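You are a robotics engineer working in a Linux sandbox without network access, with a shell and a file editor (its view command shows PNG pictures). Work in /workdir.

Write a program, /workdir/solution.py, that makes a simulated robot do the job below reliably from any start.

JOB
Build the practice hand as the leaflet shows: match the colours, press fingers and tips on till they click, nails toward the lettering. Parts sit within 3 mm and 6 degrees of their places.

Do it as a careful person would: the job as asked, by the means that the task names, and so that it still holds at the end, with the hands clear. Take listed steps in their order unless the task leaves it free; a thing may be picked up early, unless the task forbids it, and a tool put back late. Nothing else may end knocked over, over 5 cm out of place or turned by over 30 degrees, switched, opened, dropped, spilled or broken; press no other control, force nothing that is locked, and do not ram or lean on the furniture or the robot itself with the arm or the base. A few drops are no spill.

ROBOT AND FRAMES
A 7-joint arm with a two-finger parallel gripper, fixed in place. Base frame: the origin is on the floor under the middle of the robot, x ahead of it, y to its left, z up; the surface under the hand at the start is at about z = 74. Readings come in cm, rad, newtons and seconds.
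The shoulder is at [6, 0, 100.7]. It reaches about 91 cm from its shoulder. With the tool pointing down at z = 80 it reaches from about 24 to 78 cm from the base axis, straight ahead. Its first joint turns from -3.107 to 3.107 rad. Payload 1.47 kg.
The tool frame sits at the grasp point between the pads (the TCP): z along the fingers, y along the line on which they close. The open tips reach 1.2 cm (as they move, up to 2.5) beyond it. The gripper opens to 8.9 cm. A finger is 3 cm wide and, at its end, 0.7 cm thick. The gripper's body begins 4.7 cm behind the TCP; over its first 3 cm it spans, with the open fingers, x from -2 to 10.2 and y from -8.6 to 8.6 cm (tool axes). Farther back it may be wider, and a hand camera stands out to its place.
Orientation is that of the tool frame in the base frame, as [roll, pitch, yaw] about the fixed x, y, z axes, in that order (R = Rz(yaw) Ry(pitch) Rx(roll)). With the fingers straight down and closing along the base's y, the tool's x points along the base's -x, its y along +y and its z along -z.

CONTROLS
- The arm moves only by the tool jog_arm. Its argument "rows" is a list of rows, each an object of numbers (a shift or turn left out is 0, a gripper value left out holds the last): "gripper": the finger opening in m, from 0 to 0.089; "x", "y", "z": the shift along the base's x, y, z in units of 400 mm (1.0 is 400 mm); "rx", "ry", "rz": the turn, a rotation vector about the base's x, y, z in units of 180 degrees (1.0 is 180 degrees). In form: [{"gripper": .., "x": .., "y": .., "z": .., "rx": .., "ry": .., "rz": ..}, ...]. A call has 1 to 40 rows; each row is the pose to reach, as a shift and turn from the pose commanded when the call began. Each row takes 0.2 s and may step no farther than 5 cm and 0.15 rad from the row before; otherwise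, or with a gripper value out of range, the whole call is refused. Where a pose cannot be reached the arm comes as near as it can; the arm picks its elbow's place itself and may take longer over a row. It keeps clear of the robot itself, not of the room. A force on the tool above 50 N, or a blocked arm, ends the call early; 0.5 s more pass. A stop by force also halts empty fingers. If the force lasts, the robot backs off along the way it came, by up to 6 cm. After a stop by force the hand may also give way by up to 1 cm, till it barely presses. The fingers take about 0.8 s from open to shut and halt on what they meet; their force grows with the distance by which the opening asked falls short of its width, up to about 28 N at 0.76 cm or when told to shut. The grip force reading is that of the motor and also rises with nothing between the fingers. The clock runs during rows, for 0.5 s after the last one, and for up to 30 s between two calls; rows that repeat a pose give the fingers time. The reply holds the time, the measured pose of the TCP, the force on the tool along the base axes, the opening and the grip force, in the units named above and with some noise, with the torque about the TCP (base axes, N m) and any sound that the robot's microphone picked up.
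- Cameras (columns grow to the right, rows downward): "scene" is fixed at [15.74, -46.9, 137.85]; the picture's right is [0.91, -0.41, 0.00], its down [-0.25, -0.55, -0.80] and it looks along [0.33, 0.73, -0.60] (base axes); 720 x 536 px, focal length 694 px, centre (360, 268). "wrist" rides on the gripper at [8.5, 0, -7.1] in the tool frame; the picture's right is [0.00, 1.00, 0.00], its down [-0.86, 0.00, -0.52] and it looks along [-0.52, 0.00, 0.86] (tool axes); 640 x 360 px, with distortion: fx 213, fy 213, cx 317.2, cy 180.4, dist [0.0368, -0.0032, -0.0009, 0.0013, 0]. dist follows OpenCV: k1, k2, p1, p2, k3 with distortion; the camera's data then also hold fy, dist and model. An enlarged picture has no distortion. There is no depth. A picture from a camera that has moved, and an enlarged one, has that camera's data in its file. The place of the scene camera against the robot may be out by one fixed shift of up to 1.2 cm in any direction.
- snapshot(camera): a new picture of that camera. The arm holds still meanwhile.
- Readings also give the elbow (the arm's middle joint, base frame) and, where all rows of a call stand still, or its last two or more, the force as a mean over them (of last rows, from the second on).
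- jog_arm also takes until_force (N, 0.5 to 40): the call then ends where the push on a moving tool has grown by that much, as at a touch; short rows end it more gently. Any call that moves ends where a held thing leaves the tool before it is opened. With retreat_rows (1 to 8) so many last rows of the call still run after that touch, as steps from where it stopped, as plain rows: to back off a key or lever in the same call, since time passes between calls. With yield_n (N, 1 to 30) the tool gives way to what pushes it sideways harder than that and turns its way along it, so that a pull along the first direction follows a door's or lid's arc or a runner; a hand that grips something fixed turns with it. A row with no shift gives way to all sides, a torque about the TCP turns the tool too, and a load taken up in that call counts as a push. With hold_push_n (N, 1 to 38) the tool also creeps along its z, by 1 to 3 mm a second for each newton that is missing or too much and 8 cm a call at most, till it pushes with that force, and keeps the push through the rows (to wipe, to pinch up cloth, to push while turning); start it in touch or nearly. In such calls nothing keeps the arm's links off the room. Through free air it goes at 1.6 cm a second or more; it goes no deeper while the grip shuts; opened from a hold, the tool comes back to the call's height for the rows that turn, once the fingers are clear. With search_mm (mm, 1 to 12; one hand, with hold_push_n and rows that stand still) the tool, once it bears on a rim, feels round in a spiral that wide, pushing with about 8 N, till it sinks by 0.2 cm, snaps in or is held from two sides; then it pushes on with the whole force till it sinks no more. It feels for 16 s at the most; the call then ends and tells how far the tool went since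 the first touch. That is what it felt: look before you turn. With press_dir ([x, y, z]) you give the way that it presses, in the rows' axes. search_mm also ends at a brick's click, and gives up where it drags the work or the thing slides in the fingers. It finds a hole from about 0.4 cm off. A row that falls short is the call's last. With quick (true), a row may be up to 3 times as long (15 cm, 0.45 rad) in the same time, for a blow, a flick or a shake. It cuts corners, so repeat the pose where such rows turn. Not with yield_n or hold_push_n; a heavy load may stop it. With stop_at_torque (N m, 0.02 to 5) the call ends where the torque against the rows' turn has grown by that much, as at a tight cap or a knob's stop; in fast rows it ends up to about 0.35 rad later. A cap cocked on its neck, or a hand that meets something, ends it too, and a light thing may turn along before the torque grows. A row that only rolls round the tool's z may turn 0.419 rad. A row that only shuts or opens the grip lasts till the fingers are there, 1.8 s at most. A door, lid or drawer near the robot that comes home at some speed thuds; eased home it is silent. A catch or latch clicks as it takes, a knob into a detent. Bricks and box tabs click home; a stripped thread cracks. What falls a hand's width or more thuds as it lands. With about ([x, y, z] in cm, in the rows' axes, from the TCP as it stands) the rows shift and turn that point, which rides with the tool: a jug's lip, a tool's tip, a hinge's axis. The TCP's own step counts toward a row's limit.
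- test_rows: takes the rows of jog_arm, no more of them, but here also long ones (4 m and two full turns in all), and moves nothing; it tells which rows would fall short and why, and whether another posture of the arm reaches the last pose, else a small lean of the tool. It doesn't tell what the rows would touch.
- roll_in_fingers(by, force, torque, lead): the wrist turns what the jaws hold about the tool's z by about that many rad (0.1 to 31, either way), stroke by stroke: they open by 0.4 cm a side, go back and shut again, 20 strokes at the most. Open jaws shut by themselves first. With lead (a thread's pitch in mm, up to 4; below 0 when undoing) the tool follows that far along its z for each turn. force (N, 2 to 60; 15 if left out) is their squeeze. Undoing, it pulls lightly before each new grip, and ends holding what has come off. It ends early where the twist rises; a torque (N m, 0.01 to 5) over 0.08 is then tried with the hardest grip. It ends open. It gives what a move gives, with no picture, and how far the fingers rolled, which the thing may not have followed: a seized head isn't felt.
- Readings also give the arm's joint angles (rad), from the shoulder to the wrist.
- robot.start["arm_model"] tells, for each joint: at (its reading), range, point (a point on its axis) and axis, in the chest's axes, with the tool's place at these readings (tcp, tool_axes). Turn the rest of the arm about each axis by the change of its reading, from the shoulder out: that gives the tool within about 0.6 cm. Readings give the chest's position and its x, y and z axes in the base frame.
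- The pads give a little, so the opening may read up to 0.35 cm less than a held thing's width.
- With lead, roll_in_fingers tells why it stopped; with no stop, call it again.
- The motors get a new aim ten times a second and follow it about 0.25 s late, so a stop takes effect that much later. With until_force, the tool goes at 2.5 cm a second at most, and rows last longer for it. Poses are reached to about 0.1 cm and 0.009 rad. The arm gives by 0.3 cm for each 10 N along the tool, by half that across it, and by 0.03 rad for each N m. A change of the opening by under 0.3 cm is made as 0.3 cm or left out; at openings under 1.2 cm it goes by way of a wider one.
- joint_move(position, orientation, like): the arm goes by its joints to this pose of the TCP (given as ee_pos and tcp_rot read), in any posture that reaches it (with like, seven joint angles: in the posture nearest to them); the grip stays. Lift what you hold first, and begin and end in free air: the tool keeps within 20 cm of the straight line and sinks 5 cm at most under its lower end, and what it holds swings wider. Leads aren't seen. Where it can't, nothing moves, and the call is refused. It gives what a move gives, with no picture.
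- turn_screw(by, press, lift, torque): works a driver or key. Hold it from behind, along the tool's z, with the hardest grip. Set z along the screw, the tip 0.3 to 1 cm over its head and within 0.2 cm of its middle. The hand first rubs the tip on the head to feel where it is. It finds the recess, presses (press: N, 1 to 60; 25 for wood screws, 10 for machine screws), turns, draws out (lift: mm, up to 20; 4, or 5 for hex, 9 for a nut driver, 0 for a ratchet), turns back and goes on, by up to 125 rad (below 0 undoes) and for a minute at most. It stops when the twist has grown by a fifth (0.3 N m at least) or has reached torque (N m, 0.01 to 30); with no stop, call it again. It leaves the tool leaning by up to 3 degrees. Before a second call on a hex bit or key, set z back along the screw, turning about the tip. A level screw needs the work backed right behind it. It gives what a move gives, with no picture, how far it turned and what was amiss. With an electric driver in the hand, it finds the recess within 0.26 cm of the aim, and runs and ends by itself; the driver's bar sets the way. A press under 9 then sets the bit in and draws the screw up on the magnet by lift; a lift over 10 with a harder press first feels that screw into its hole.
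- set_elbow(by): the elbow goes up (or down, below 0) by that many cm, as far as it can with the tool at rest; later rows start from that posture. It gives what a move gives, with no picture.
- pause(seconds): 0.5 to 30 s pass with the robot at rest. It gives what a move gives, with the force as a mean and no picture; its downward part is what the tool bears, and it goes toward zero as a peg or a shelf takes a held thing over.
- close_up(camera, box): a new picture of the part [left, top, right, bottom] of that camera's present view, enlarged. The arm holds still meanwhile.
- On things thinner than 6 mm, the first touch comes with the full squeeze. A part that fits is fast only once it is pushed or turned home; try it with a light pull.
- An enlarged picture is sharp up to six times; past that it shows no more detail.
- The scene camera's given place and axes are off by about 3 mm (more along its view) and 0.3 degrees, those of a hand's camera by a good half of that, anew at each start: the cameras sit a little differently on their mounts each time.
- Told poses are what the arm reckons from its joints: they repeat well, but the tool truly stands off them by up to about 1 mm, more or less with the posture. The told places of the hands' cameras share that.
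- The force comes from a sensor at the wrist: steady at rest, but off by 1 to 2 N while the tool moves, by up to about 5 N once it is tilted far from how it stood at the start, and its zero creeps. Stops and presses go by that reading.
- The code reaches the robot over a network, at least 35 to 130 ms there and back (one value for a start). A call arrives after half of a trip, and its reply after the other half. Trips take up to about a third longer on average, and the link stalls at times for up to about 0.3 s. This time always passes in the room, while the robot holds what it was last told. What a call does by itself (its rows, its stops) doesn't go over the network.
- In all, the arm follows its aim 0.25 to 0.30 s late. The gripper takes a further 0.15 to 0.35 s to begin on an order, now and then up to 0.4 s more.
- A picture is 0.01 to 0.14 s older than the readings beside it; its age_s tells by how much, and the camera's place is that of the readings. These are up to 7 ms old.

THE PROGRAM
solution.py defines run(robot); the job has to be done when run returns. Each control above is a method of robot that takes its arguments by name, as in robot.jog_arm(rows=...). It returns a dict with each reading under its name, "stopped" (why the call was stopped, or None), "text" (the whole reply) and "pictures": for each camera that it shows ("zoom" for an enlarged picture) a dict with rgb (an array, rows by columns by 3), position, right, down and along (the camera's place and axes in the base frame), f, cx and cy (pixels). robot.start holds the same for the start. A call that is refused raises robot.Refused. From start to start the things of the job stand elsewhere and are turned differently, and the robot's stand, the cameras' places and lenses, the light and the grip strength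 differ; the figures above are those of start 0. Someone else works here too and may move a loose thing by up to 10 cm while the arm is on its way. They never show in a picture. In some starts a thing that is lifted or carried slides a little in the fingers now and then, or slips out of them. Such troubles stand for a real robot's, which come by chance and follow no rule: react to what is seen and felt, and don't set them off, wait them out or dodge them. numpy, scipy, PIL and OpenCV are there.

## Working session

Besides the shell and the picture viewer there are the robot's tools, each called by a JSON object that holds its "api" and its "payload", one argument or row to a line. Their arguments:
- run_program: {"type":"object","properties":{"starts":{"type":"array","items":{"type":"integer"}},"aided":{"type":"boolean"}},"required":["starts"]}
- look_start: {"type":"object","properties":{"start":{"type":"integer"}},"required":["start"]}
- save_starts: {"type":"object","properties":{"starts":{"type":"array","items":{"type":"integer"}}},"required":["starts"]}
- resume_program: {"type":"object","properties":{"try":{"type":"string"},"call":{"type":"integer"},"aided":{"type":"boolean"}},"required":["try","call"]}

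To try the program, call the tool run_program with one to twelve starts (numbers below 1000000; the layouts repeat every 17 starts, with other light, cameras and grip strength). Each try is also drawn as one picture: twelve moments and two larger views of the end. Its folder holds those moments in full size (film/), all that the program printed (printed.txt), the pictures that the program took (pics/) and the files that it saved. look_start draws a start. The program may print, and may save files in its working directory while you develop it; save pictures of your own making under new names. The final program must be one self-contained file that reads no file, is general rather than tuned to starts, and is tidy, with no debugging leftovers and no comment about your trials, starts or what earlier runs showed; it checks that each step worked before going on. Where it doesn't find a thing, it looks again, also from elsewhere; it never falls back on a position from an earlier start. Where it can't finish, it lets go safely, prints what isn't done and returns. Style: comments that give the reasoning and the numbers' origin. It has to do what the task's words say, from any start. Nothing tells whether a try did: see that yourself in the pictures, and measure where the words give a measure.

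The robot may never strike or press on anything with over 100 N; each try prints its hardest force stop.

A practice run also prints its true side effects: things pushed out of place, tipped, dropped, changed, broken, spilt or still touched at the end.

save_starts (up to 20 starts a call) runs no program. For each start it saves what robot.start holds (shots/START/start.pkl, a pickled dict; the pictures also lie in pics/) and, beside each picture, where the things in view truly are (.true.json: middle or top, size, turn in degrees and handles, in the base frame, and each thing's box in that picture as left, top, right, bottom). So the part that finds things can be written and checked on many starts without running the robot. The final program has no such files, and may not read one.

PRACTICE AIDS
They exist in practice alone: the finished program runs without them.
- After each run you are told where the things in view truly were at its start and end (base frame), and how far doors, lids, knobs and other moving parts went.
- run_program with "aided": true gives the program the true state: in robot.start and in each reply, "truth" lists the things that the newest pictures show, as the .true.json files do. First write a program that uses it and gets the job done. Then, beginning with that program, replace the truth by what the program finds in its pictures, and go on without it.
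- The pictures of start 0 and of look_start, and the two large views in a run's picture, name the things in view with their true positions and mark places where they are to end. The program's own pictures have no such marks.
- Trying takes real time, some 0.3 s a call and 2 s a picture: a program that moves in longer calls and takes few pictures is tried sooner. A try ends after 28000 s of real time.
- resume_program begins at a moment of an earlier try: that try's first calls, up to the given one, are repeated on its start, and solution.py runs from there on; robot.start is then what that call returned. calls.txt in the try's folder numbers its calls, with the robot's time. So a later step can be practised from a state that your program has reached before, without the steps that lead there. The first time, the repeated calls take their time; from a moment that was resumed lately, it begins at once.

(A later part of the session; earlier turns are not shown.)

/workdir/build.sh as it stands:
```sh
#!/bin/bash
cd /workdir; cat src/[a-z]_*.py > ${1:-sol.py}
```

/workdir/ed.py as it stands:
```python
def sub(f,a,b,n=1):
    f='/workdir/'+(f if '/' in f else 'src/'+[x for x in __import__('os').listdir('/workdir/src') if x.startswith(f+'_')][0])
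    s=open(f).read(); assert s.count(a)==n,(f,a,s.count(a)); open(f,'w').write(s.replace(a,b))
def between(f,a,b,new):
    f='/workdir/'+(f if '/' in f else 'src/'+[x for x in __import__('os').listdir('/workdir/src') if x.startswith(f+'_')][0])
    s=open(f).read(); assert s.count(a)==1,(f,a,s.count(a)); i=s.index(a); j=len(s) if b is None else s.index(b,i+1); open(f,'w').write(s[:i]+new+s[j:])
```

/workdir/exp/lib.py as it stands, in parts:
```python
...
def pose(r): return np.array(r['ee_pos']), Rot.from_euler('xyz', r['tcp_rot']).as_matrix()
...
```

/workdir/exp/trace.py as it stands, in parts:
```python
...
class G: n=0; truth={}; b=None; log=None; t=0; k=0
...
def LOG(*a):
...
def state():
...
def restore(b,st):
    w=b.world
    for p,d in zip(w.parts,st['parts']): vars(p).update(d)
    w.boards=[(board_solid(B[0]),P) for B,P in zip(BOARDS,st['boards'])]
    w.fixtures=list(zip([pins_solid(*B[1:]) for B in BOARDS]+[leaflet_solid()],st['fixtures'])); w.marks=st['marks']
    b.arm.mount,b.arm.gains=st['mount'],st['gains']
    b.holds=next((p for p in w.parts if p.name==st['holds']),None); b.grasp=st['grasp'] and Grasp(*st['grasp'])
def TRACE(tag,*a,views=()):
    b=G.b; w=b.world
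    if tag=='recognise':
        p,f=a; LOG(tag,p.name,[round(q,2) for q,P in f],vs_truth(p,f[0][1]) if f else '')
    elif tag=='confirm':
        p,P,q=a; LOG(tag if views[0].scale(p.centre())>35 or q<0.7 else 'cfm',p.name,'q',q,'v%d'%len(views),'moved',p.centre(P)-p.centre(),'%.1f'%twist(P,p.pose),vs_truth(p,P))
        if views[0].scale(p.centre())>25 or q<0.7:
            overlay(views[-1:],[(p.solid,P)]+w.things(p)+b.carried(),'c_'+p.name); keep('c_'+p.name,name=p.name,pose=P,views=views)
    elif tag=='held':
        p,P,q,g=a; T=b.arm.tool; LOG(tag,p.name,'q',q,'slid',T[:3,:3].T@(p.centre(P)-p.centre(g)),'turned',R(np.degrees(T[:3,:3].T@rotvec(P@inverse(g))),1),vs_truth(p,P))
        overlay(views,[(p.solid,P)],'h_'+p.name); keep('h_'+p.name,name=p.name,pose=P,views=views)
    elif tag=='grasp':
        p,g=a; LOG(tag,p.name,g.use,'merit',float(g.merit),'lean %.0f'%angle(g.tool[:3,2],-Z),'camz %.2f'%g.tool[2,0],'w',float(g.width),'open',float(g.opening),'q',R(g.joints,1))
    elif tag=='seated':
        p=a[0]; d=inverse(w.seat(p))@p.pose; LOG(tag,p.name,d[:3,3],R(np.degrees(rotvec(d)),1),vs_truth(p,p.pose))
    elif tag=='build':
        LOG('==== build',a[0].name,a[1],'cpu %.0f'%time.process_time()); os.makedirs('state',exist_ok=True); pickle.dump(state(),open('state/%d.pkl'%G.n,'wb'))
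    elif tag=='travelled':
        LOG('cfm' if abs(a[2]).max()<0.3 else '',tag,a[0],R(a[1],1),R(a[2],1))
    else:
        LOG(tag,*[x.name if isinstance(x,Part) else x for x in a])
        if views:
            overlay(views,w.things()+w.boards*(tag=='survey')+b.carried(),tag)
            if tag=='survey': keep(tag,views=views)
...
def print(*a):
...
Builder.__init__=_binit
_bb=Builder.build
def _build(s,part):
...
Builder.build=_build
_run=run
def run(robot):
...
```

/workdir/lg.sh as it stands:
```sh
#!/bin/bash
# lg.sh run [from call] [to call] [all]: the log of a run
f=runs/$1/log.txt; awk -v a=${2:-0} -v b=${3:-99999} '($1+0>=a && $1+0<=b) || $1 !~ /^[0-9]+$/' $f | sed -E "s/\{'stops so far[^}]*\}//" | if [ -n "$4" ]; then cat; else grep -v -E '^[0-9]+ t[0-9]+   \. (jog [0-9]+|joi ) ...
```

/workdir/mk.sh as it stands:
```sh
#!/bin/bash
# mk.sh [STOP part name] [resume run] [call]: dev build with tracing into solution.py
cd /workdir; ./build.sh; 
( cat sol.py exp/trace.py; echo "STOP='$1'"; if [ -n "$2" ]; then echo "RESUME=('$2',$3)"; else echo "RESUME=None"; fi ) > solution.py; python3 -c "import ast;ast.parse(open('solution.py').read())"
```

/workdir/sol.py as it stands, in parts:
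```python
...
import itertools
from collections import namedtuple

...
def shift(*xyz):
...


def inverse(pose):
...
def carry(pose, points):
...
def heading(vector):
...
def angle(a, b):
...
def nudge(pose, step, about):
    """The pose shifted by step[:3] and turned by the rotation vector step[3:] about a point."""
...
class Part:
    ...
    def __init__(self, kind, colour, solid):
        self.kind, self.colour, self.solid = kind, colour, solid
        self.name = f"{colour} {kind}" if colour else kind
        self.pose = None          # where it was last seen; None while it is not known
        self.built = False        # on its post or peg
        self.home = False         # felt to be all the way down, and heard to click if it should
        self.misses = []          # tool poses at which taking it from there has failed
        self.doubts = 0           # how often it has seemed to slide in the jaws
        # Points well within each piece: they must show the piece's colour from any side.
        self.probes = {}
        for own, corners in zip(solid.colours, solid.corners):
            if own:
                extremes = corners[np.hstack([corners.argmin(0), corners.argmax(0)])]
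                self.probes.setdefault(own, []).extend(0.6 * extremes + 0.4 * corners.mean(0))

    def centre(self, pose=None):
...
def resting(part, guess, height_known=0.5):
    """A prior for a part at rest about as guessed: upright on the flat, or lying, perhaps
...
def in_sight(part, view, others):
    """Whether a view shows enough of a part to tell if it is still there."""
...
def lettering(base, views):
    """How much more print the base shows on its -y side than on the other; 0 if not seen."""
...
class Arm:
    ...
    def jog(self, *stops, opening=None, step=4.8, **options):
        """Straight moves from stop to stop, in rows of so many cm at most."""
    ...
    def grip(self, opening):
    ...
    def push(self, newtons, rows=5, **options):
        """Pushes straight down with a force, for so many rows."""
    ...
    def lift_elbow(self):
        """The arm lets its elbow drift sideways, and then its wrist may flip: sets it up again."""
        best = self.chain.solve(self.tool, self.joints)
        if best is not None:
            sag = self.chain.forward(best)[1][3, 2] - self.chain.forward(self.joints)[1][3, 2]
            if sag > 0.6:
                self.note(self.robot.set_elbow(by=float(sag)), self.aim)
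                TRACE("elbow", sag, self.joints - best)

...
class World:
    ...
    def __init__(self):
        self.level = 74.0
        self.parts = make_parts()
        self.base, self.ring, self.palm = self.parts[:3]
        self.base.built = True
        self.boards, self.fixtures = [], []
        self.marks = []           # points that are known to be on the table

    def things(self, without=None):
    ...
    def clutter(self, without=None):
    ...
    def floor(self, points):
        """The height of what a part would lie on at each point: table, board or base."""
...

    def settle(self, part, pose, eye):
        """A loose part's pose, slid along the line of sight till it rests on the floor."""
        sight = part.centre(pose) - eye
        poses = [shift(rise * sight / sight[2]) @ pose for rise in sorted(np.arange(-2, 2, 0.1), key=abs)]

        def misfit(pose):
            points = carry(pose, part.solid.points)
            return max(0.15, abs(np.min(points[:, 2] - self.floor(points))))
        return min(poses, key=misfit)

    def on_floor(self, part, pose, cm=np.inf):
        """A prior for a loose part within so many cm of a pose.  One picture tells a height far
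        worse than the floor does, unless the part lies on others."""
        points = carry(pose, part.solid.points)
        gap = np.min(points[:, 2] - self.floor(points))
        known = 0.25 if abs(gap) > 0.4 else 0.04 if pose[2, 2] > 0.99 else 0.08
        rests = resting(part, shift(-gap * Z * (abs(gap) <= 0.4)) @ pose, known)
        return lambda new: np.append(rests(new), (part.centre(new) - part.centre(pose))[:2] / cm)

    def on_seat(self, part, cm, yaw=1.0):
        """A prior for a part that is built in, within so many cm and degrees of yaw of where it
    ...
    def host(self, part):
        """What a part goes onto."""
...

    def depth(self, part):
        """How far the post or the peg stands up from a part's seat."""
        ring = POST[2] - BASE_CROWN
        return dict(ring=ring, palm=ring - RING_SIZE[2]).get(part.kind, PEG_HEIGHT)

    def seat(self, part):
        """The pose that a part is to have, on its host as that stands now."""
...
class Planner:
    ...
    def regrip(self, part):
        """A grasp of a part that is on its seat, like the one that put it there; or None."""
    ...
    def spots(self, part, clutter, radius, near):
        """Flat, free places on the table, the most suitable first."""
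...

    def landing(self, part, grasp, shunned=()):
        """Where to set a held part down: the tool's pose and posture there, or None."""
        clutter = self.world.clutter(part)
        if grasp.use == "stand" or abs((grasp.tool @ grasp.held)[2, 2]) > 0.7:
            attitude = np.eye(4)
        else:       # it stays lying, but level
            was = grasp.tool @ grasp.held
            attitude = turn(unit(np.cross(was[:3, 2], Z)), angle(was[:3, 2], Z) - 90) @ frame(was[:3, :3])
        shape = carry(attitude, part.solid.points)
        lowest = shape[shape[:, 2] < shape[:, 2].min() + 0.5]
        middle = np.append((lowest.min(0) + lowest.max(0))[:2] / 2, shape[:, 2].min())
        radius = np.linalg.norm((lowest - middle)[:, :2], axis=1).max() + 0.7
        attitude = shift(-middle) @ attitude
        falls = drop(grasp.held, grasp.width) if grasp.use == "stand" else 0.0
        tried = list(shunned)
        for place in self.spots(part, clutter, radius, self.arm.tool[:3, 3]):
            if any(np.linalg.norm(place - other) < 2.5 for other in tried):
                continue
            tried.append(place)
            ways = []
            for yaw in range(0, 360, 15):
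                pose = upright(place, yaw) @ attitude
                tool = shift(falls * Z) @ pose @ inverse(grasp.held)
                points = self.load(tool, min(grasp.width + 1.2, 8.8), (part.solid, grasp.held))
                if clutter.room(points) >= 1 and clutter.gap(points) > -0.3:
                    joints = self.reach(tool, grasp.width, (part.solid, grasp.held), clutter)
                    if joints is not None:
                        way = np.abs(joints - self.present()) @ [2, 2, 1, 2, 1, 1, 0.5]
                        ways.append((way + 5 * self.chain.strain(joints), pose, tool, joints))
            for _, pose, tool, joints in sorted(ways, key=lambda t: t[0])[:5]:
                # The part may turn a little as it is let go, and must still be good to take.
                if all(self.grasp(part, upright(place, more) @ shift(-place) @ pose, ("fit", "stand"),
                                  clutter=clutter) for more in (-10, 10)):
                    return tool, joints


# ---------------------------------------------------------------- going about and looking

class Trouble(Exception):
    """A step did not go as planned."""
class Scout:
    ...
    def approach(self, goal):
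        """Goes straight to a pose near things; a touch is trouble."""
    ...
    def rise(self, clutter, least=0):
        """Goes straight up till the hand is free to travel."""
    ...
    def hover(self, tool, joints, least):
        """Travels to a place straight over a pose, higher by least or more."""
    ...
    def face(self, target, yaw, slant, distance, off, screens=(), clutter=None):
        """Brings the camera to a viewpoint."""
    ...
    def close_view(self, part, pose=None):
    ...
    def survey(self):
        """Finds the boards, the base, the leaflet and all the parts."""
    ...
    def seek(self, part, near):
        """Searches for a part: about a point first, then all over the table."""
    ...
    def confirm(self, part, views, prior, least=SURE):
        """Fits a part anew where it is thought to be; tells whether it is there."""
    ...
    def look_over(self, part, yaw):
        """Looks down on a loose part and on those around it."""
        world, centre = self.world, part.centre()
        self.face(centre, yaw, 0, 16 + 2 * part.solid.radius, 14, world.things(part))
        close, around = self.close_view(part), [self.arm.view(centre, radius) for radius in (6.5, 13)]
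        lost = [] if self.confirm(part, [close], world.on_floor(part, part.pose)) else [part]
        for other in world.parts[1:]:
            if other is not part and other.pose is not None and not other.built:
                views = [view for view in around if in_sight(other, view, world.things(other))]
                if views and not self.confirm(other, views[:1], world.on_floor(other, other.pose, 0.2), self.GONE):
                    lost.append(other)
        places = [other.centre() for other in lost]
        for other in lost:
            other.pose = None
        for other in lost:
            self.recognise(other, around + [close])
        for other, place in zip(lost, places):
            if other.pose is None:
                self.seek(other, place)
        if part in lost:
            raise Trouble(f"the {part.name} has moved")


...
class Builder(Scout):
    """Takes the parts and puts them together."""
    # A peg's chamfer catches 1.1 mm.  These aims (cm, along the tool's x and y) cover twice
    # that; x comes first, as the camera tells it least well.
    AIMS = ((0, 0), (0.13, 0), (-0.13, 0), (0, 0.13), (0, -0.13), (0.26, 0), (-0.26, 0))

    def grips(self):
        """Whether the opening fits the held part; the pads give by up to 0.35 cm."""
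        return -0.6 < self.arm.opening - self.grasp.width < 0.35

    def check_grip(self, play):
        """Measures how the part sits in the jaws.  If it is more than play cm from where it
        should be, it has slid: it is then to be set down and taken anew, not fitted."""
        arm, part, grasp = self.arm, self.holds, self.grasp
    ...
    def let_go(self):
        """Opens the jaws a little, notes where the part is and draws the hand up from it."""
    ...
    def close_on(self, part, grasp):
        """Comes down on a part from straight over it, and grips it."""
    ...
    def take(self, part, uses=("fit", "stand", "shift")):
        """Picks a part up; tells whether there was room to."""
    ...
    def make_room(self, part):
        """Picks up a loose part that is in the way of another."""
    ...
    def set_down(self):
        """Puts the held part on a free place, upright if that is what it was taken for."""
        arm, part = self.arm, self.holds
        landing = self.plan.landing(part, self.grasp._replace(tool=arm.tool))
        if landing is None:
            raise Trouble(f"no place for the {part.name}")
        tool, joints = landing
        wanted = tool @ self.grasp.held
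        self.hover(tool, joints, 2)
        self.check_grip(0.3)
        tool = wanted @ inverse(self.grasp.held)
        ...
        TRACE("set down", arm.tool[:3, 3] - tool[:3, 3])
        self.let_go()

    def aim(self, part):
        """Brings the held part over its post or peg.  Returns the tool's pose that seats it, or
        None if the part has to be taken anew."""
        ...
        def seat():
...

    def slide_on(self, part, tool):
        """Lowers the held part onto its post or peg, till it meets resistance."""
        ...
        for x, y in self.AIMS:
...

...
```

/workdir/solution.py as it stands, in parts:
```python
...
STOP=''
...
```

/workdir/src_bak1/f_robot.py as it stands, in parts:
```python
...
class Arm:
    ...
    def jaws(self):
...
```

View /workdir/view/all.png

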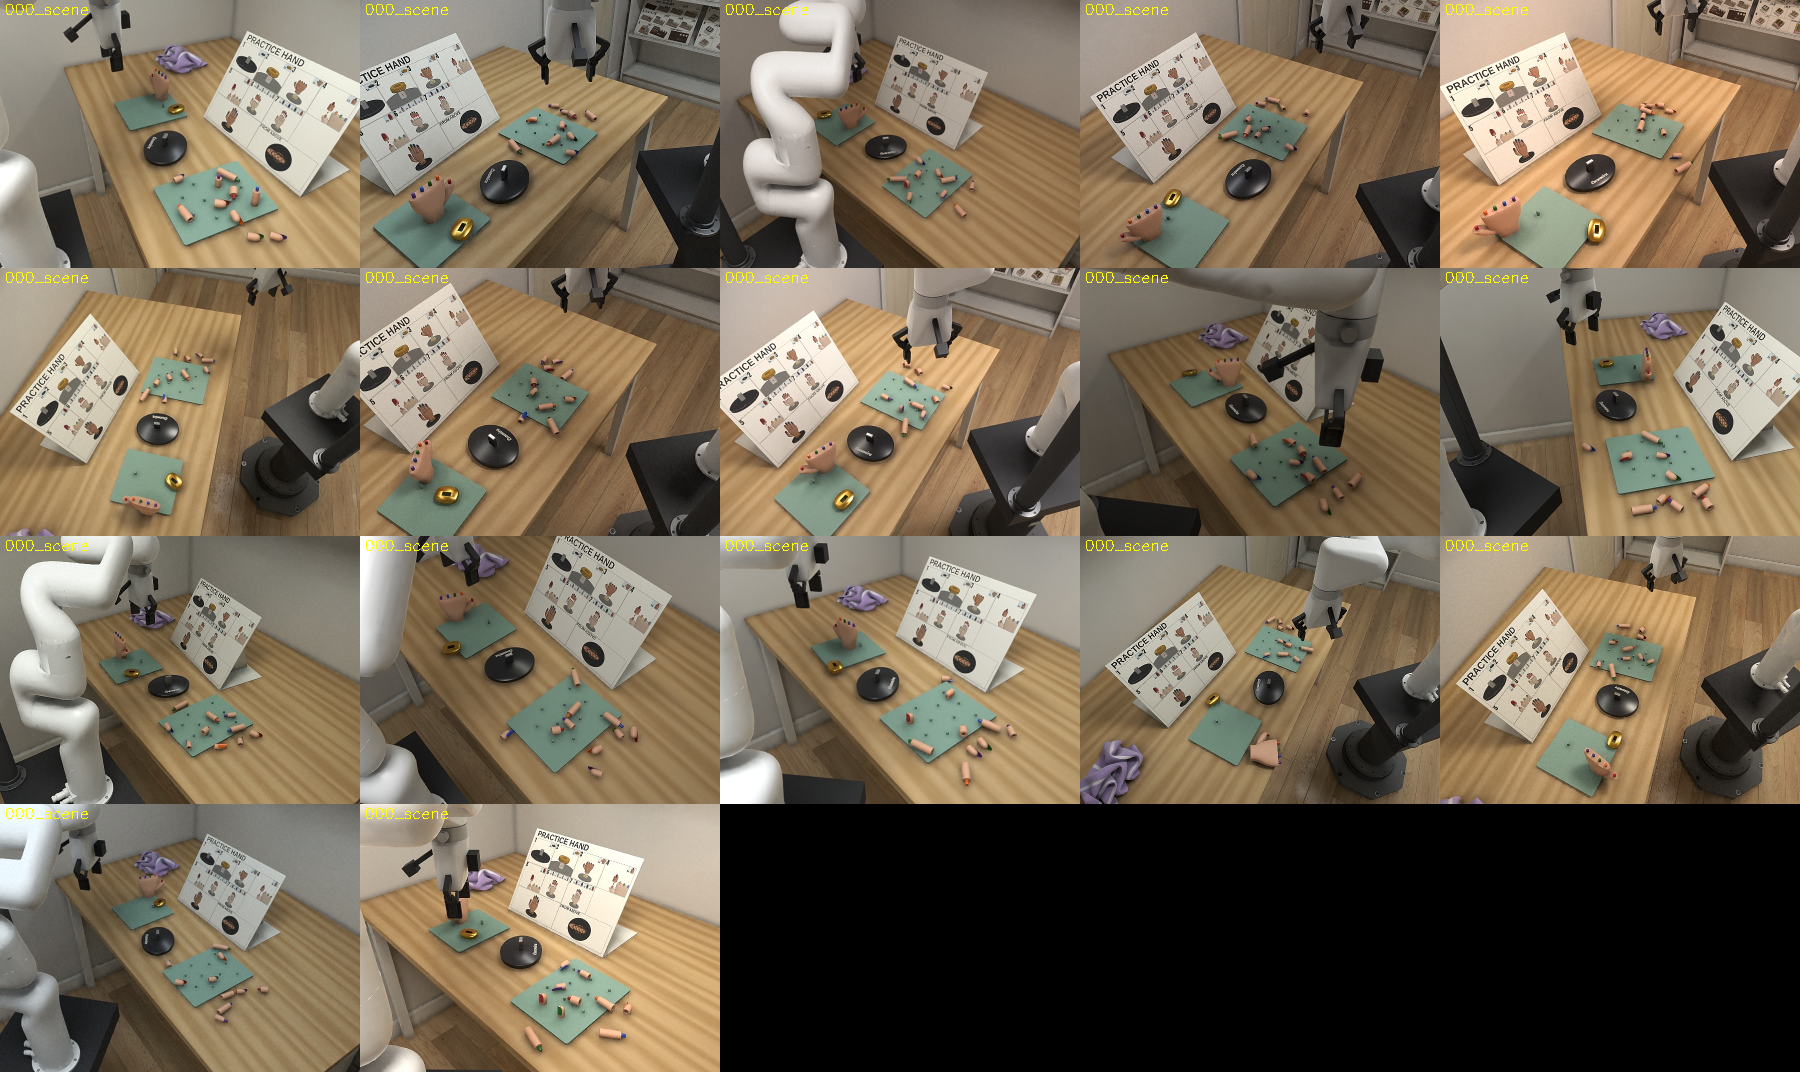

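```bash
cd /workdir && python3 - <<'E'
from ed import *
sub('f','set_elbow(by=float(sag))','set_elbow(by=float(sag) + 2)')
sub('d','''        self.doubts = 0           # how often it has seemed to slide in the jaws
''','''        self.right = False        # seen on its seat after that
        self.doubts = 0           # how often it has seemed to slide in the jaws
        self.jams = 0             # how often it has failed to go on
''')
sub('g','''        points = carry(pose, part.solid.points)
        gap = np.min(points[:, 2] - self.floor(points))
        known = 0.25 if abs(gap) > 0.4 else 0.04 if pose[2, 2] > 0.99 else 0.08
        rests = resting(part, shift(-gap * Z * (abs(gap) <= 0.4)) @ pose, known)
''','''        gap = self.gap(part, pose)
        rests = (resting(part, pose, 0.25) if abs(gap) > 0.4 else
                 resting(part, shift(-gap * Z) @ pose, 0.04 if pose[2, 2] > 0.99 else 0.08))
''')
between('g','    def settle(self, part','    def on_floor','''    def gap(self, part, pose):
        """How far a part at a pose is over the floor."""
        points = carry(pose, part.solid.points)
        return np.min(points[:, 2] - self.floor(points))

    def settle(self, part, pose, eye):
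        """A loose part's pose, slid along the line of sight till it rests on the floor."""
        sight = part.centre(pose) - eye
        poses = [shift(rise * sight / sight[2]) @ pose for rise in sorted(np.arange(-2, 2, 0.1), key=abs)]
        return min(poses, key=lambda pose: max(0.15, abs(self.gap(part, pose))))

''')
sub('h','''        tried = list(shunned)
        for place in self.spots(part, clutter, radius, self.arm.tool[:3, 3]):
            if any(np.linalg.norm(place - other) < 2.5 for other in tried):
                continue
''','''        tried, possible = [], []
        for place in self.spots(part, clutter, radius, self.arm.tool[:3, 3]):
            if any(np.linalg.norm(place - other) < 2.5 for other in tried) or len(possible) > 60:
                continue
''')
sub('h','''                                  clutter=clutter) for more in (-10, 10)):
                    return tool, joints
''','''                                  clutter=clutter) for more in (-10, 10)):
                    return tool, joints
                possible.append((tool, joints))
        return possible[0] if possible else None
''')
sub('h','def landing(self, part, grasp, shunned=()):','def landing(self, part, grasp):')
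sub('j','''        self.let_go()

    def aim(self, part):''','''        self.let_go()
        part.pose = shift(-self.world.gap(part, part.pose) * Z) @ part.pose

    def aim(self, part):''')
sub('j','''    # A peg's chamfer catches 1.1 mm.  These aims (cm, along the tool's x and y) cover twice
    # that; x comes first, as the camera tells it least well.
    AIMS = ((0, 0), (0.13, 0), (-0.13, 0), (0, 0.13), (0, -0.13), (0.26, 0), (-0.26, 0))
''','''    # The chamfers catch 1.5 mm.  After a miss the aim is varied (cm, along the tool's x and y);
    # x comes first, as the camera tells it least well.
    AIMS = ((0, 0), (0, 0), (0.15, 0), (-0.15, 0), (0, 0.15), (0, -0.15), (0.3, 0), (-0.3, 0))
''')
sub('j','''self.GONE):
            raise Trouble(f"the {host.name} has moved")''','''self.GONE):
            host.right = False
            raise Trouble(f"the {host.name} has moved")''')
between('j','    def slide_on(self',None,'''    def height(self):
        """How far the held part is over its seat."""
        return (self.arm.tool @ self.grasp.held)[2, 3] - self.world.seat(self.holds)[2, 3]

    def slide_on(self, part, tool):
        """Lowers the held part onto its post or peg, till it has surely caught."""
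        arm, depth = self.arm, self.world.depth(part)
        goal = tool @ shift(*self.AIMS[part.jams % len(self.AIMS)], 0)
        over = shift((depth + 0.3) * Z) @ goal
        self.approach(over)
        arm.settle()
        arm.jog(over, shift(-0.3 * Z) @ goal, step=0.3, until_force=self.TOUCH + 1)
        TRACE("slid", arm.tool[:3, 3] - tool[:3, 3])
        # A tip sits tight from 2.5 mm on, and a chamfer takes a push too.  On the flat top of
        # the peg a push would only twist the part in the jaws.
        if depth - 0.35 < self.height() < depth - 0.02:
            arm.push(12)
            TRACE("pushed", 12, arm.tool[:3, 3] - tool[:3, 3])
        if self.height() > depth - 0.35 or not self.grips():
            part.jams += 1
            arm.jog(shift((depth + 1 - self.height()) * Z) @ arm.tool, step=0.5)
            raise Trouble(f"the {part.name} does not go on")

    def press(self, part):
        """Pushes the held part home, harder step by step, and eases off again.  Ring and palm
        only slide; fingers and tips click at 35 N at the most."""
        arm, clicks = self.arm, part.kind in ("finger", "tip")

        def home():
            return arm.clicks > 0 if clicks else self.height() < 0.25

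        for newtons in (14, 20, 26, 32, 38, 38) if clicks else (8, 16):
            # The palm tips on its post under the load, which lowers the outer pegs by 5 mm.
            if not home() and self.height() > -0.9:
                arm.push(newtons)
                TRACE("pushed", newtons, (arm.tool @ self.grasp.held - self.world.seat(part))[:3, 3], arm.clicks)
        if arm.reply["wrist_force"][2] > 6:
            arm.push(3, 8)
        TRACE("eased", (arm.tool @ self.grasp.held - self.world.seat(part))[:3, 3], arm.clicks)
        part.home = home()
        if self.height() < -0.7 and not (clicks and part.home):
            self.grasp = self.grasp._replace(use="shift")
            raise Trouble(f"the {part.name} has missed its place")

    def mount(self):
        """Puts the held part on its seat."""
        part = self.holds
        tool = self.aim(part)
        if tool is not None:
            self.arm.clicks = 0
            self.slide_on(part, tool)
            self.press(part)
            self.let_go()
            part.pose, part.built = self.world.seat(part), True

    def inspect(self, part):
        """Makes sure that a part is on its seat; one that is not counts as loose again."""
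        world = self.world
        for turned in (0, 70, 140):
            if turned or not in_sight(part, self.close_view(part), []):
                self.face(part.centre(), heading(-self.arm.tool[:3, 0]) + turned, 36,
                          11 + 2 * part.solid.radius, 10, world.things(part))
            if self.confirm(part, [self.close_view(part)], world.on_seat(part, 0.12), 0.5):
                TRACE("seated", part)
                off = inverse(world.seat(part)) @ part.pose
                if np.linalg.norm(off[:2, 3]) < 0.4 and angle(off[:3, 2], Z) < 6:
                    return
        if part is world.base:
            return self.seek(part, part.centre())
        part.built = part.home = False
        raise Trouble(f"the {part.name} is not on its seat")

    def reseat(self, part):
        """Grips a part on its seat again, turns its nail right and presses it home."""
        arm, world = self.arm, self.world
        grasp = self.plan.regrip(part)
        if grasp is None:
            raise Trouble(f"no way to grip the {part.name} again")
        self.rise(world.clutter(), 2)
        arm.grip(grasp.opening)
        self.hover(grasp.tool, grasp.joints, 2)
        self.close_on(part, grasp)
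        arm.clicks = int(part.home)
        try:
            arm.jog(nudge(arm.aim, np.radians([0, 0, 0, 0, 0, -world.askew(part)]), part.pose[:3, 3]),
                    stop_at_torque=0.4)
            self.press(part)
        finally:
            self.let_go()
            part.pose = world.seat(part)

    def review(self):
        """Looks at the finished hand from the side of the nails, from two places."""
        world = self.world
        tips = [part for part in world.parts if part.kind == "tip"]
        views = []
        for side in (-30, 30):
            self.face(np.mean([tip.centre() for tip in tips], axis=0),
                      heading(world.base.pose[:3, 1]) + side, 36, 17, 10)
            views.append([self.close_view(tip) for tip in tips])
        for tip, pair in zip(tips, zip(*views)):
            self.confirm(tip, pair, world.on_seat(tip, 0.12, 15), 0.8)
            TRACE("seated", tip)
            # The task allows 6 degrees; the pictures are good to 2.
            tip.right = self.confirm(tip, pair, world.on_seat(tip, 0.12, 5), 0.5) and abs(world.askew(tip)) < 4.5

    def advance(self, part):
        """Does what a part needs next."""
        world = self.world
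        for other in world.parts:
            if other.pose is None and other is not self.holds:
                self.seek(other, self.arm.tool[:3, 3])
        if self.holds and (self.holds is not part or self.grasp.use != "fit"):
            self.set_down()
        elif self.holds:
            self.mount()
        elif not part.built:
            if not self.take(part):
                self.make_room(part)
        else:
            self.inspect(part)
            part.right = part.home and abs(world.askew(part)) < 4.5
            if not part.right:
                self.reseat(part)

    def build(self):
        """Builds the parts in, in the order of the leaflet, and reviews the hand."""
        steps, reviews = Counter(), 0
        while True:
            part = next((part for part in self.world.parts if not part.right), None)
            if part is None and reviews == 3:
                return
            steps[part] += 1
            if steps[part] > 45:        # an untroubled part takes five steps at the most
                raise Trouble("too many tries")
            TRACE("build", part, steps[part])
            try:
                if part:
                    self.advance(part)
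                else:
                    reviews += 1
                    self.review()
                    if all(part.right for part in self.world.parts):
                        return
            except (Trouble, self.arm.robot.Refused) as trouble:
                print(f"Trying again: {trouble}")
                if self.holds and not self.grips():
                    self.holds = self.grasp = None

    def withdraw(self):
        """Sets down what is still in the jaws and takes the hand clear."""
        for attempt in range(3):
            try:
                if self.holds and self.grips():
                    self.set_down()
                self.holds = self.grasp = None
                return self.rise(self.world.clutter(), 10)
            except (Trouble, self.arm.robot.Refused) as trouble:
                print(f"While withdrawing: {trouble}")


def run(robot):
    builder = Builder(robot)
    try:
        builder.survey()
        builder.build()
    except (Trouble, robot.Refused) as trouble:
        print(f"Giving up: {trouble}")
    builder.withdraw()
    undone = [part.name for part in builder.world.parts[1:] if not part.right]
    print("Not done: " + ", ".join(undone) if undone else "The hand is built.")
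''')
sub('a','from collections import namedtuple','from collections import Counter, namedtuple')
sub('g','self.base.built = True','self.base.built = self.base.home = self.base.right = True')
sub('g','''    def depth(self, part):''','''    def askew(self, part):
        """By how many degrees a tip's nail is turned from the lettering."""
        return heading((inverse(self.base.pose) @ part.pose)[:3, 0]) * (part.kind == "tip")

    def depth(self, part):''')
sub('exp/trace.py','''LOG('==== build',a[0].name,a[1],'cpu %.0f'%time.process_time()); os.makedirs('state',exist_ok=True); pickle.dump(state(),open('state/%d.pkl'%G.n,'wb'))''','''LOG('==== build' if a[1]==1 else '  == step',a[0] and a[0].name,a[1],'cpu %.0f'%time.process_time()); os.makedirs('state',exist_ok=True); pickle.dump(state(),open('state/%d.pkl'%G.n,'wb'))
        if STOP and a[0] and a[0].name==STOP: raise SystemExit''')
between('exp/trace.py','_bb=Builder.build','_run=run','')
sub('exp/trace.py','''    for p,d in zip(w.parts,st['parts']): vars(p).update(d)
''','''    for p,d in zip(w.parts,st['parts']): p.right=d['built']; vars(p).update(d)
    w.base.home=w.base.right=True
''')
E
./mk.sh "" 019_start9 740 && echo ok
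```

```text
ok
```

{"api": "resume_program", "payload": {
  "try": "019_start9",
  "call": 740,
  "aided": true
}}

```text
start 9: the program ran to its end; ended at 1004 s after 85 calls; force stops 0; side effects: none; picture: runs/020_start9/film.png
truly, at the start (base frame, cm): hand base middle [10.4, 55.2, 76.7], turned -26.0 degrees; wrist ring middle [-6.2, 73.3, 75.5], turned 51.0 degrees; plastic palm middle [11.3, 73.3, 79.8], turned 125.0 degrees; plastic thumb middle [48.2, 36.8, 75.0], turned 143.0 degrees; red nailed fingertip middle [25.1, 37.7, 75.7], turned -51.0 degrees; orange pegged finger middle [45.9, 39.6, 74.9], turned -22.0 degrees; orange nailed fingertip middle [39.2, 32.5, 74.8], turned 174.0 degrees; green pegged finger middle [27.8, 47.7, 75.7], turned 86.0 degrees; green nailed fingertip middle [38.7, 38.7, 75.6], turned 74.0 degrees; blue pegged finger middle [37.0, 27.4, 74.9], turned 44.0 degrees; blue nailed fingertip middle [14.6, 35.4, 74.8], turned 73.0 degrees; purple pegged finger middle [42.3, 32.4, 74.8], turned -110.0 degrees; purple nailed fingertip middle [33.4, 43.6, 75.5], turned 104.0 degrees; parts board middle [0.4, 74.6, 75.2], turned -45.0 degrees; parts board middle [31.8, 43.1, 74.8], turned -45.0 degrees
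truly, at the end (base frame, cm): hand base middle [10.4, 55.2, 76.7], turned -26.0 degrees; wrist ring middle [10.4, 55.2, 76.5], turned 153.0 degrees; plastic palm middle [9.2, 55.9, 82.2], turned -28.0 degrees; plastic thumb middle [4.9, 58.2, 84.5], turned -75.0 degrees; red nailed fingertip middle [4.9, 58.2, 86.9], turned -28.0 degrees; orange pegged finger middle [7.5, 56.8, 88.9], turned -75.0 degrees; orange nailed fingertip middle [7.4, 56.8, 92.3], turned -28.0 degrees; green pegged finger middle [9.4, 55.8, 89.5], turned -169.0 degrees; green nailed fingertip middle [9.4, 55.7, 93.5], turned -26.0 degrees; blue pegged finger middle [11.3, 54.7, 89.1], turned -136.0 degrees; blue nailed fingertip middle [11.3, 54.7, 92.7], turned -29.0 degrees; purple pegged finger middle [13.3, 53.7, 88.2], turned -19.0 degrees; purple nailed fingertip middle [13.3, 53.6, 90.8], turned -30.0 degrees
The hand is built.
```

```bash
cd /workdir && ./lg.sh 020_start9 770 900 | grep -v "pau " ; ls runs/020_start9/ov | tail -30
```

```text
770 t942   . jog 8 {'hold_push_n': 3} [13.64 53.71 91.72] F [0.6 -1.6 3.9] o 1.68 27.90 [0.29 -0.13 0.00]  
770 t942 eased [0.04 0.06 -0.10] 1
771 t944   . jog 1  [13.61 53.66 91.53] F [-0.6 -1.6 0.2] o 2.76 0.00   
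772 t945   . jog 4  [13.58 53.66 98.59] F [-0.5 -1.7 0.0] o 2.76 0.00   
772 t945   == step purple tip 3 cpu 1
775 t946 confirm purple tip q 0.84 v1 moved [0.01 0.07 -0.01] 0.6 T(0) d[-0.04 0.09 0.02] tilt 1/1 yaw -26/-26
775 t946 seated purple tip [-0.02 0.05 -0.01] [-0.6 0.0 0.1] T(0) d[-0.04 0.09 0.02] tilt 1/1 yaw -26/-26
775 t946 ==== build None 1 cpu 2
776 t949   . jog 9  [6.78 53.98 103.72] F [-0.7 -1.4 0.3] o 2.76 0.00   
776 t949  travelled 9 [1.5 0.1 0.2 1.7 -0.2 1.2 -2.0] [-0.4 0.0 0.4 -0.0 -0.1 0.0 0.0]
783 t954   . jog 14  [7.85 53.43 103.61] F [-0.6 -1.6 0.5] o 2.76 0.00   
784 t957   . jog 14  [9.05 53.10 103.60] F [-0.5 -1.6 0.0] o 2.76 0.00   
785 t961   . jog 13  [10.46 52.85 103.79] F [-0.4 -1.4 -0.1] o 2.76 0.00   
785 t961  travelled 41 [1.5 0.0 -0.0 1.9 0.1 1.1 2.7] [-0.4 -0.0 0.4 0.0 -0.0 -0.0 0.0]
791 t962 confirm red tip q 0.69 v2 moved [-0.13 0.05 0.01] 1.4 T(0) d[0.13 0.11 -0.08] tilt 0/0 yaw -26/-24
791 t962 seated red tip [-0.18 0.01 0.01] [-0.2 -0.0 0.7] T(0) d[0.13 0.11 -0.08] tilt 0/0 yaw -26/-24
791 t962 confirm red tip q 0.68 v2 moved [-0.01 -0.01 0.01] 0.2 T(0) d[0.12 0.10 -0.06] tilt 0/0 yaw -25/-24
791 t962 confirm orange tip q 0.96 v2 moved [-0.06 0.00 0.08] 2.5 T(0) d[0.09 0.06 -0.02] tilt 1/1 yaw -24/-24
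791 t962 seated orange tip [-0.01 0.02 0.08] [-1.1 -0.5 2.8] T(0) d[0.09 0.06 -0.02] tilt 1/1 yaw -24/-24
791 t962 confirm orange tip q 0.97 v2 moved [-0.00 0.00 -0.00] 0.3 T(0) d[0.08 0.06 -0.02] tilt 1/1 yaw -23/-24
791 t962 confirm green tip q 0.98 v2 moved [-0.00 0.06 0.08] 10.6 T(0) d[0.07 0.06 -0.03] tilt 1/1 yaw -20/-20
791 t962 seated green tip [-0.05 0.07 0.07] [-0.6 -0.6 6.6] T(0) d[0.07 0.06 -0.03] tilt 1/1 yaw -20/-20
791 t962 confirm green tip q 0.98 v2 moved [-0.00 -0.00 -0.00] 0.5 T(0) d[0.07 0.06 -0.03] tilt 1/1 yaw -20/-20
791 t962 confirm blue tip q 0.93 v2 moved [-0.03 -0.05 0.05] 0.5 T(0) d[0.08 0.14 0.06] tilt 1/1 yaw -26/-25
791 t962 seated blue tip [-0.02 0.02 0.06] [-0.7 -0.2 0.8] T(0) d[0.08 0.14 0.06] tilt 1/1 yaw -26/-25
791 t962 confirm blue tip q 0.92 v2 moved [-0.00 -0.00 0.00] 0.1 T(0) d[0.08 0.14 0.06] tilt 1/1 yaw -26/-25
791 t962 confirm purple tip q 0.98 v2 moved [0.03 0.05 0.07] 0.7 T(0) d[-0.01 0.14 0.09] tilt 1/1 yaw -26/-26
791 t962 seated purple tip [-0.01 0.09 0.06] [-1.3 -0.1 0.1] T(0) d[-0.01 0.14 0.09] tilt 1/1 yaw -26/-26
791 t962 confirm purple tip q 0.98 v2 moved [0.00 -0.00 -0.00] 0.2 T(0) d[-0.01 0.14 0.09] tilt 1/1 yaw -26/-26
791 t962 ==== build green tip 1 cpu 3
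793 t962 confirm green tip q 0.97 v1 moved [-0.03 0.06 -0.06] 0.2 T(0) d[0.04 0.12 -0.10] tilt 1/1 yaw -20/-20
793 t962 seated green tip [-0.09 0.10 0.01] [-0.9 -1.0 6.7] T(0) d[0.04 0.12 -0.10] tilt 1/1 yaw -20/-20
794 t964   . jog 2  [10.41 52.81 105.79] F [-0.5 -1.4 0.1] o 2.76 0.10   
795 t965   . jog 1  [10.41 52.82 105.76] F [-0.4 -1.5 0.0] o 2.76 0.00   
796 t968   . jog 8  [9.23 55.87 99.37] F [-0.5 -1.4 0.0] o 2.76 0.10   
796 t968  travelled 8 [1.5 0.3 0.0 1.6 -0.0 1.3 1.9] [-0.3 0.0 0.3 -0.0 -0.1 0.0 0.1]
797 t968   . jog 1  [9.27 55.87 99.40] F [-0.4 -1.6 0.2] o 2.76 0.10   
798 t971   . jog 11 {'until_force': 4.0} [9.29 55.86 94.35] F [-0.2 -1.6 0.1] o 2.76 0.00   
799 t973   . jog 1  [9.29 55.85 94.30] F [-0.5 -1.5 0.2] o 1.84 27.90   
800 t974   . jog 1 {'stop_at_torque': 0.4} [9.28 55.84 94.31] F [-0.2 -1.5 0.1] o 1.84 27.80   
800 t974 eased [-0.05 0.11 0.02] 1
801 t975   . jog 1  [9.29 55.83 94.44] F [-0.5 -1.5 0.0] o 2.84 0.10   
802 t977   . jog 3  [9.30 55.83 99.43] F [-0.4 -1.4 -0.1] o 2.84 0.00   
802 t977   == step green tip 2 cpu 3
805 t978 confirm green tip q 0.83 v1 moved [-0.05 0.19 0.01] 0.6 T(0) d[-0.06 0.15 -0.10] tilt 0/1 yaw -26/-26
805 t978 seated green tip [-0.12 0.13 0.00] [-0.4 -0.2 0.3] T(0) d[-0.06 0.15 -0.10] tilt 0/1 yaw -26/-26
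805 t978   == step None 2 cpu 3
806 t982   . jog 12  [8.40 55.30 100.85] F [-0.3 -1.3 0.3] o 2.84 0.00   
807 t985   . jog 12  [7.52 54.71 102.42] F [-0.2 -1.6 0.4] o 2.84 0.00   
808 t988   . jog 11  [6.65 54.06 103.74] F [-0.3 -1.2 0.2] o 2.84 0.00   
808 t988  travelled 35 [1.5 0.1 0.2 1.7 -0.2 1.2 -2.0] [-0.6 0.1 0.7 -0.0 -0.1 0.0 0.1]
815 t993   . jog 14  [7.73 53.57 103.45] F [-0.3 -1.3 0.2] o 2.84 0.10   
816 t996   . jog 14  [9.02 53.17 103.56] F [-0.5 -1.4 0.2] o 2.84 0.10   
817 t1000   . jog 13  [10.31 52.90 103.91] F [-0.5 -1.6 0.0] o 2.84 0.10   
817 t1000  travelled 41 [1.5 0.0 -0.0 1.9 0.1 1.1 2.7] [-0.6 -0.0 0.6 0.0 -0.0 -0.0 0.0]
823 t1000 confirm red tip q 0.72 v2 moved [0.16 0.36 0.02] 3.6 T(0) d[0.07 0.06 -0.05] tilt 1/0 yaw -29/-28
823 t1000 seated red tip [-0.20 0.38 0.04] [-0.5 -0.4 -2.7] T(0) d[0.07 0.06 -0.05] tilt 1/0 yaw -29/-28
823 t1000 confirm red tip q 0.72 v2 moved [0.01 0.01 -0.01] 0.6 T(0) d[0.08 0.07 -0.06] tilt 1/0 yaw -30/-28
823 t1000 confirm orange tip q 0.96 v2 moved [0.08 0.19 -0.00] 3.7 T(0) d[0.07 0.05 -0.02] tilt 2/1 yaw -27/-28
823 t1000 seated orange tip [-0.01 0.22 0.08] [-1.3 -0.9 -0.8] T(0) d[0.07 0.05 -0.02] tilt 2/1 yaw -27/-28
823 t1000 confirm orange tip q 0.95 v2 moved [0.00 0.00 -0.00] 0.1 T(0) d[0.07 0.05 -0.02] tilt 2/1 yaw -27/-28
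823 t1000 confirm green tip q 0.97 v2 moved [0.06 -0.02 0.09] 1.0 T(0) d[-0.00 0.12 -0.02] tilt 1/1 yaw -26/-26
823 t1000 seated green tip [-0.06 0.11 0.09] [-1.4 -0.4 0.5] T(0) d[-0.00 0.12 -0.02] tilt 1/1 yaw -26/-26
823 t1000 confirm green tip q 0.98 v2 moved [-0.00 -0.00 -0.00] 0.4 T(0) d[-0.00 0.12 -0.02] tilt 2/1 yaw -26/-26
823 t1000 confirm blue tip q 0.91 v2 moved [-0.05 -0.07 -0.00] 3.7 T(0) d[0.03 0.08 0.06] tilt 1/1 yaw -29/-29
823 t1000 seated blue tip [-0.04 -0.06 0.06] [-0.6 -0.2 -2.9] T(0) d[0.03 0.08 0.06] tilt 1/1 yaw -29/-29
823 t1000 confirm blue tip q 0.91 v2 moved [-0.00 -0.00 0.00] 0.0 T(0) d[0.03 0.08 0.06] tilt 1/1 yaw -29/-29
823 t1000 confirm purple tip q 0.98 v2 moved [-0.12 -0.20 -0.01] 3.6 T(0) d[-0.03 0.14 0.08] tilt 1/1 yaw -30/-30
823 t1000 seated purple tip [-0.03 -0.15 0.05] [-1.4 -0.1 -3.4] T(0) d[-0.03 0.14 0.08] tilt 1/1 yaw -30/-30
823 t1000 confirm purple tip q 0.98 v2 moved [-0.00 -0.00 -0.00] 0.1 T(0) d[-0.03 0.14 0.08] tilt 1/1 yaw -30/-30
824 t1004   . jog 6  [10.30 52.91 113.85] F [-0.5 -1.4 -0.1] o 2.84 0.00   
824 t1004 PRINT The hand is built.
824 t1004 END cpu 4
0746_c_purple-tip_0.jpg
0750_c_purple-tip_0.jpg
0756_h_purple-tip_0.jpg
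0760_c_purple-finger_0.jpg
0763_h_purple-tip_0.jpg
0764_c_purple-finger_0.jpg
0775_c_purple-tip_0.jpg
0791_c_blue-tip_0.jpg
0791_c_green-tip_0.jpg
0791_c_orange-tip_0.jpg
0791_c_purple-tip_0.jpg
0791_c_red-tip_0.jpg
0793_c_green-tip_0.jpg
0805_c_green-tip_0.jpg
0823_c_blue-tip_0.jpg
0823_c_green-tip_0.jpg
0823_c_orange-tip_0.jpg
0823_c_purple-tip_0.jpg
0823_c_red-tip_0.jpg
```

```bash
cd /workdir && python3 - <<'E'
from ed import *
sub('j','''            self.confirm(tip, pair, world.on_seat(tip, 0.12, 15), 0.8)
            TRACE("seated", tip)
            # The task allows 6 degrees; the pictures are good to 2.
            tip.right = self.confirm(tip, pair, world.on_seat(tip, 0.12, 5), 0.5) and abs(world.askew(tip)) < 4.5
''','''            tip.right = (self.confirm(tip, pair, world.on_seat(tip, 0.12, 15), 0.5)
                         and abs(world.askew(tip)) < self.ASKEW)
            TRACE("seated", tip)
''')
sub('j','''part.home and abs(world.askew(part)) < 4.5''','''part.home and abs(world.askew(part)) < self.ASKEW''')
sub('j','''(0.3, 0), (-0.3, 0))
''','''(0.3, 0), (-0.3, 0))
    ASKEW = 4.0       # degrees: the task allows a nail 6, and the pictures are good to 2
    PALM_PLAY = 2.0   # degrees to either side, from the slot's clearance on the post
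''')
sub('j','''            arm.jog(nudge(arm.aim, np.radians([0, 0, 0, 0, 0, -world.askew(part)]), part.pose[:3, 3]),
                    stop_at_torque=0.4)
''','''            wrong = world.askew(part)
            if abs(wrong) > self.ASKEW / 2:
                # The palm goes along as far as its play lets it: turn it back afterwards.
                play = np.sign(wrong) * self.PALM_PLAY
                for degrees in (-wrong - play, play):
                    arm.jog(nudge(arm.aim, np.radians([0, 0, 0, 0, 0, degrees]), part.pose[:3, 3]),
                            stop_at_torque=0.4)
''')
E
cat > sm.sh <<'E'
#!/bin/bash
# sm.sh run: short summary of a run
grep -E "====|PRINT|REFUSED|END|Error|jaws|heard': 'thud|slid \[[^]]*\]$" runs/$1/log.txt | cut -c1-${2:-130} | sed -E 's/ cpu [0-9]+$//' | awk '/====/{printf "\n%s %s %s %s:",$1,$2,$5,($6 ~ /^[0-9]/ ? "" : $6);next} /slid/{printf " %s%s%s",$4,","$5,","$6;next} {printf "\n      %s",$0}'; echo
E
chmod +x sm.sh; ./mk.sh ""
```

```text
(no output)
```

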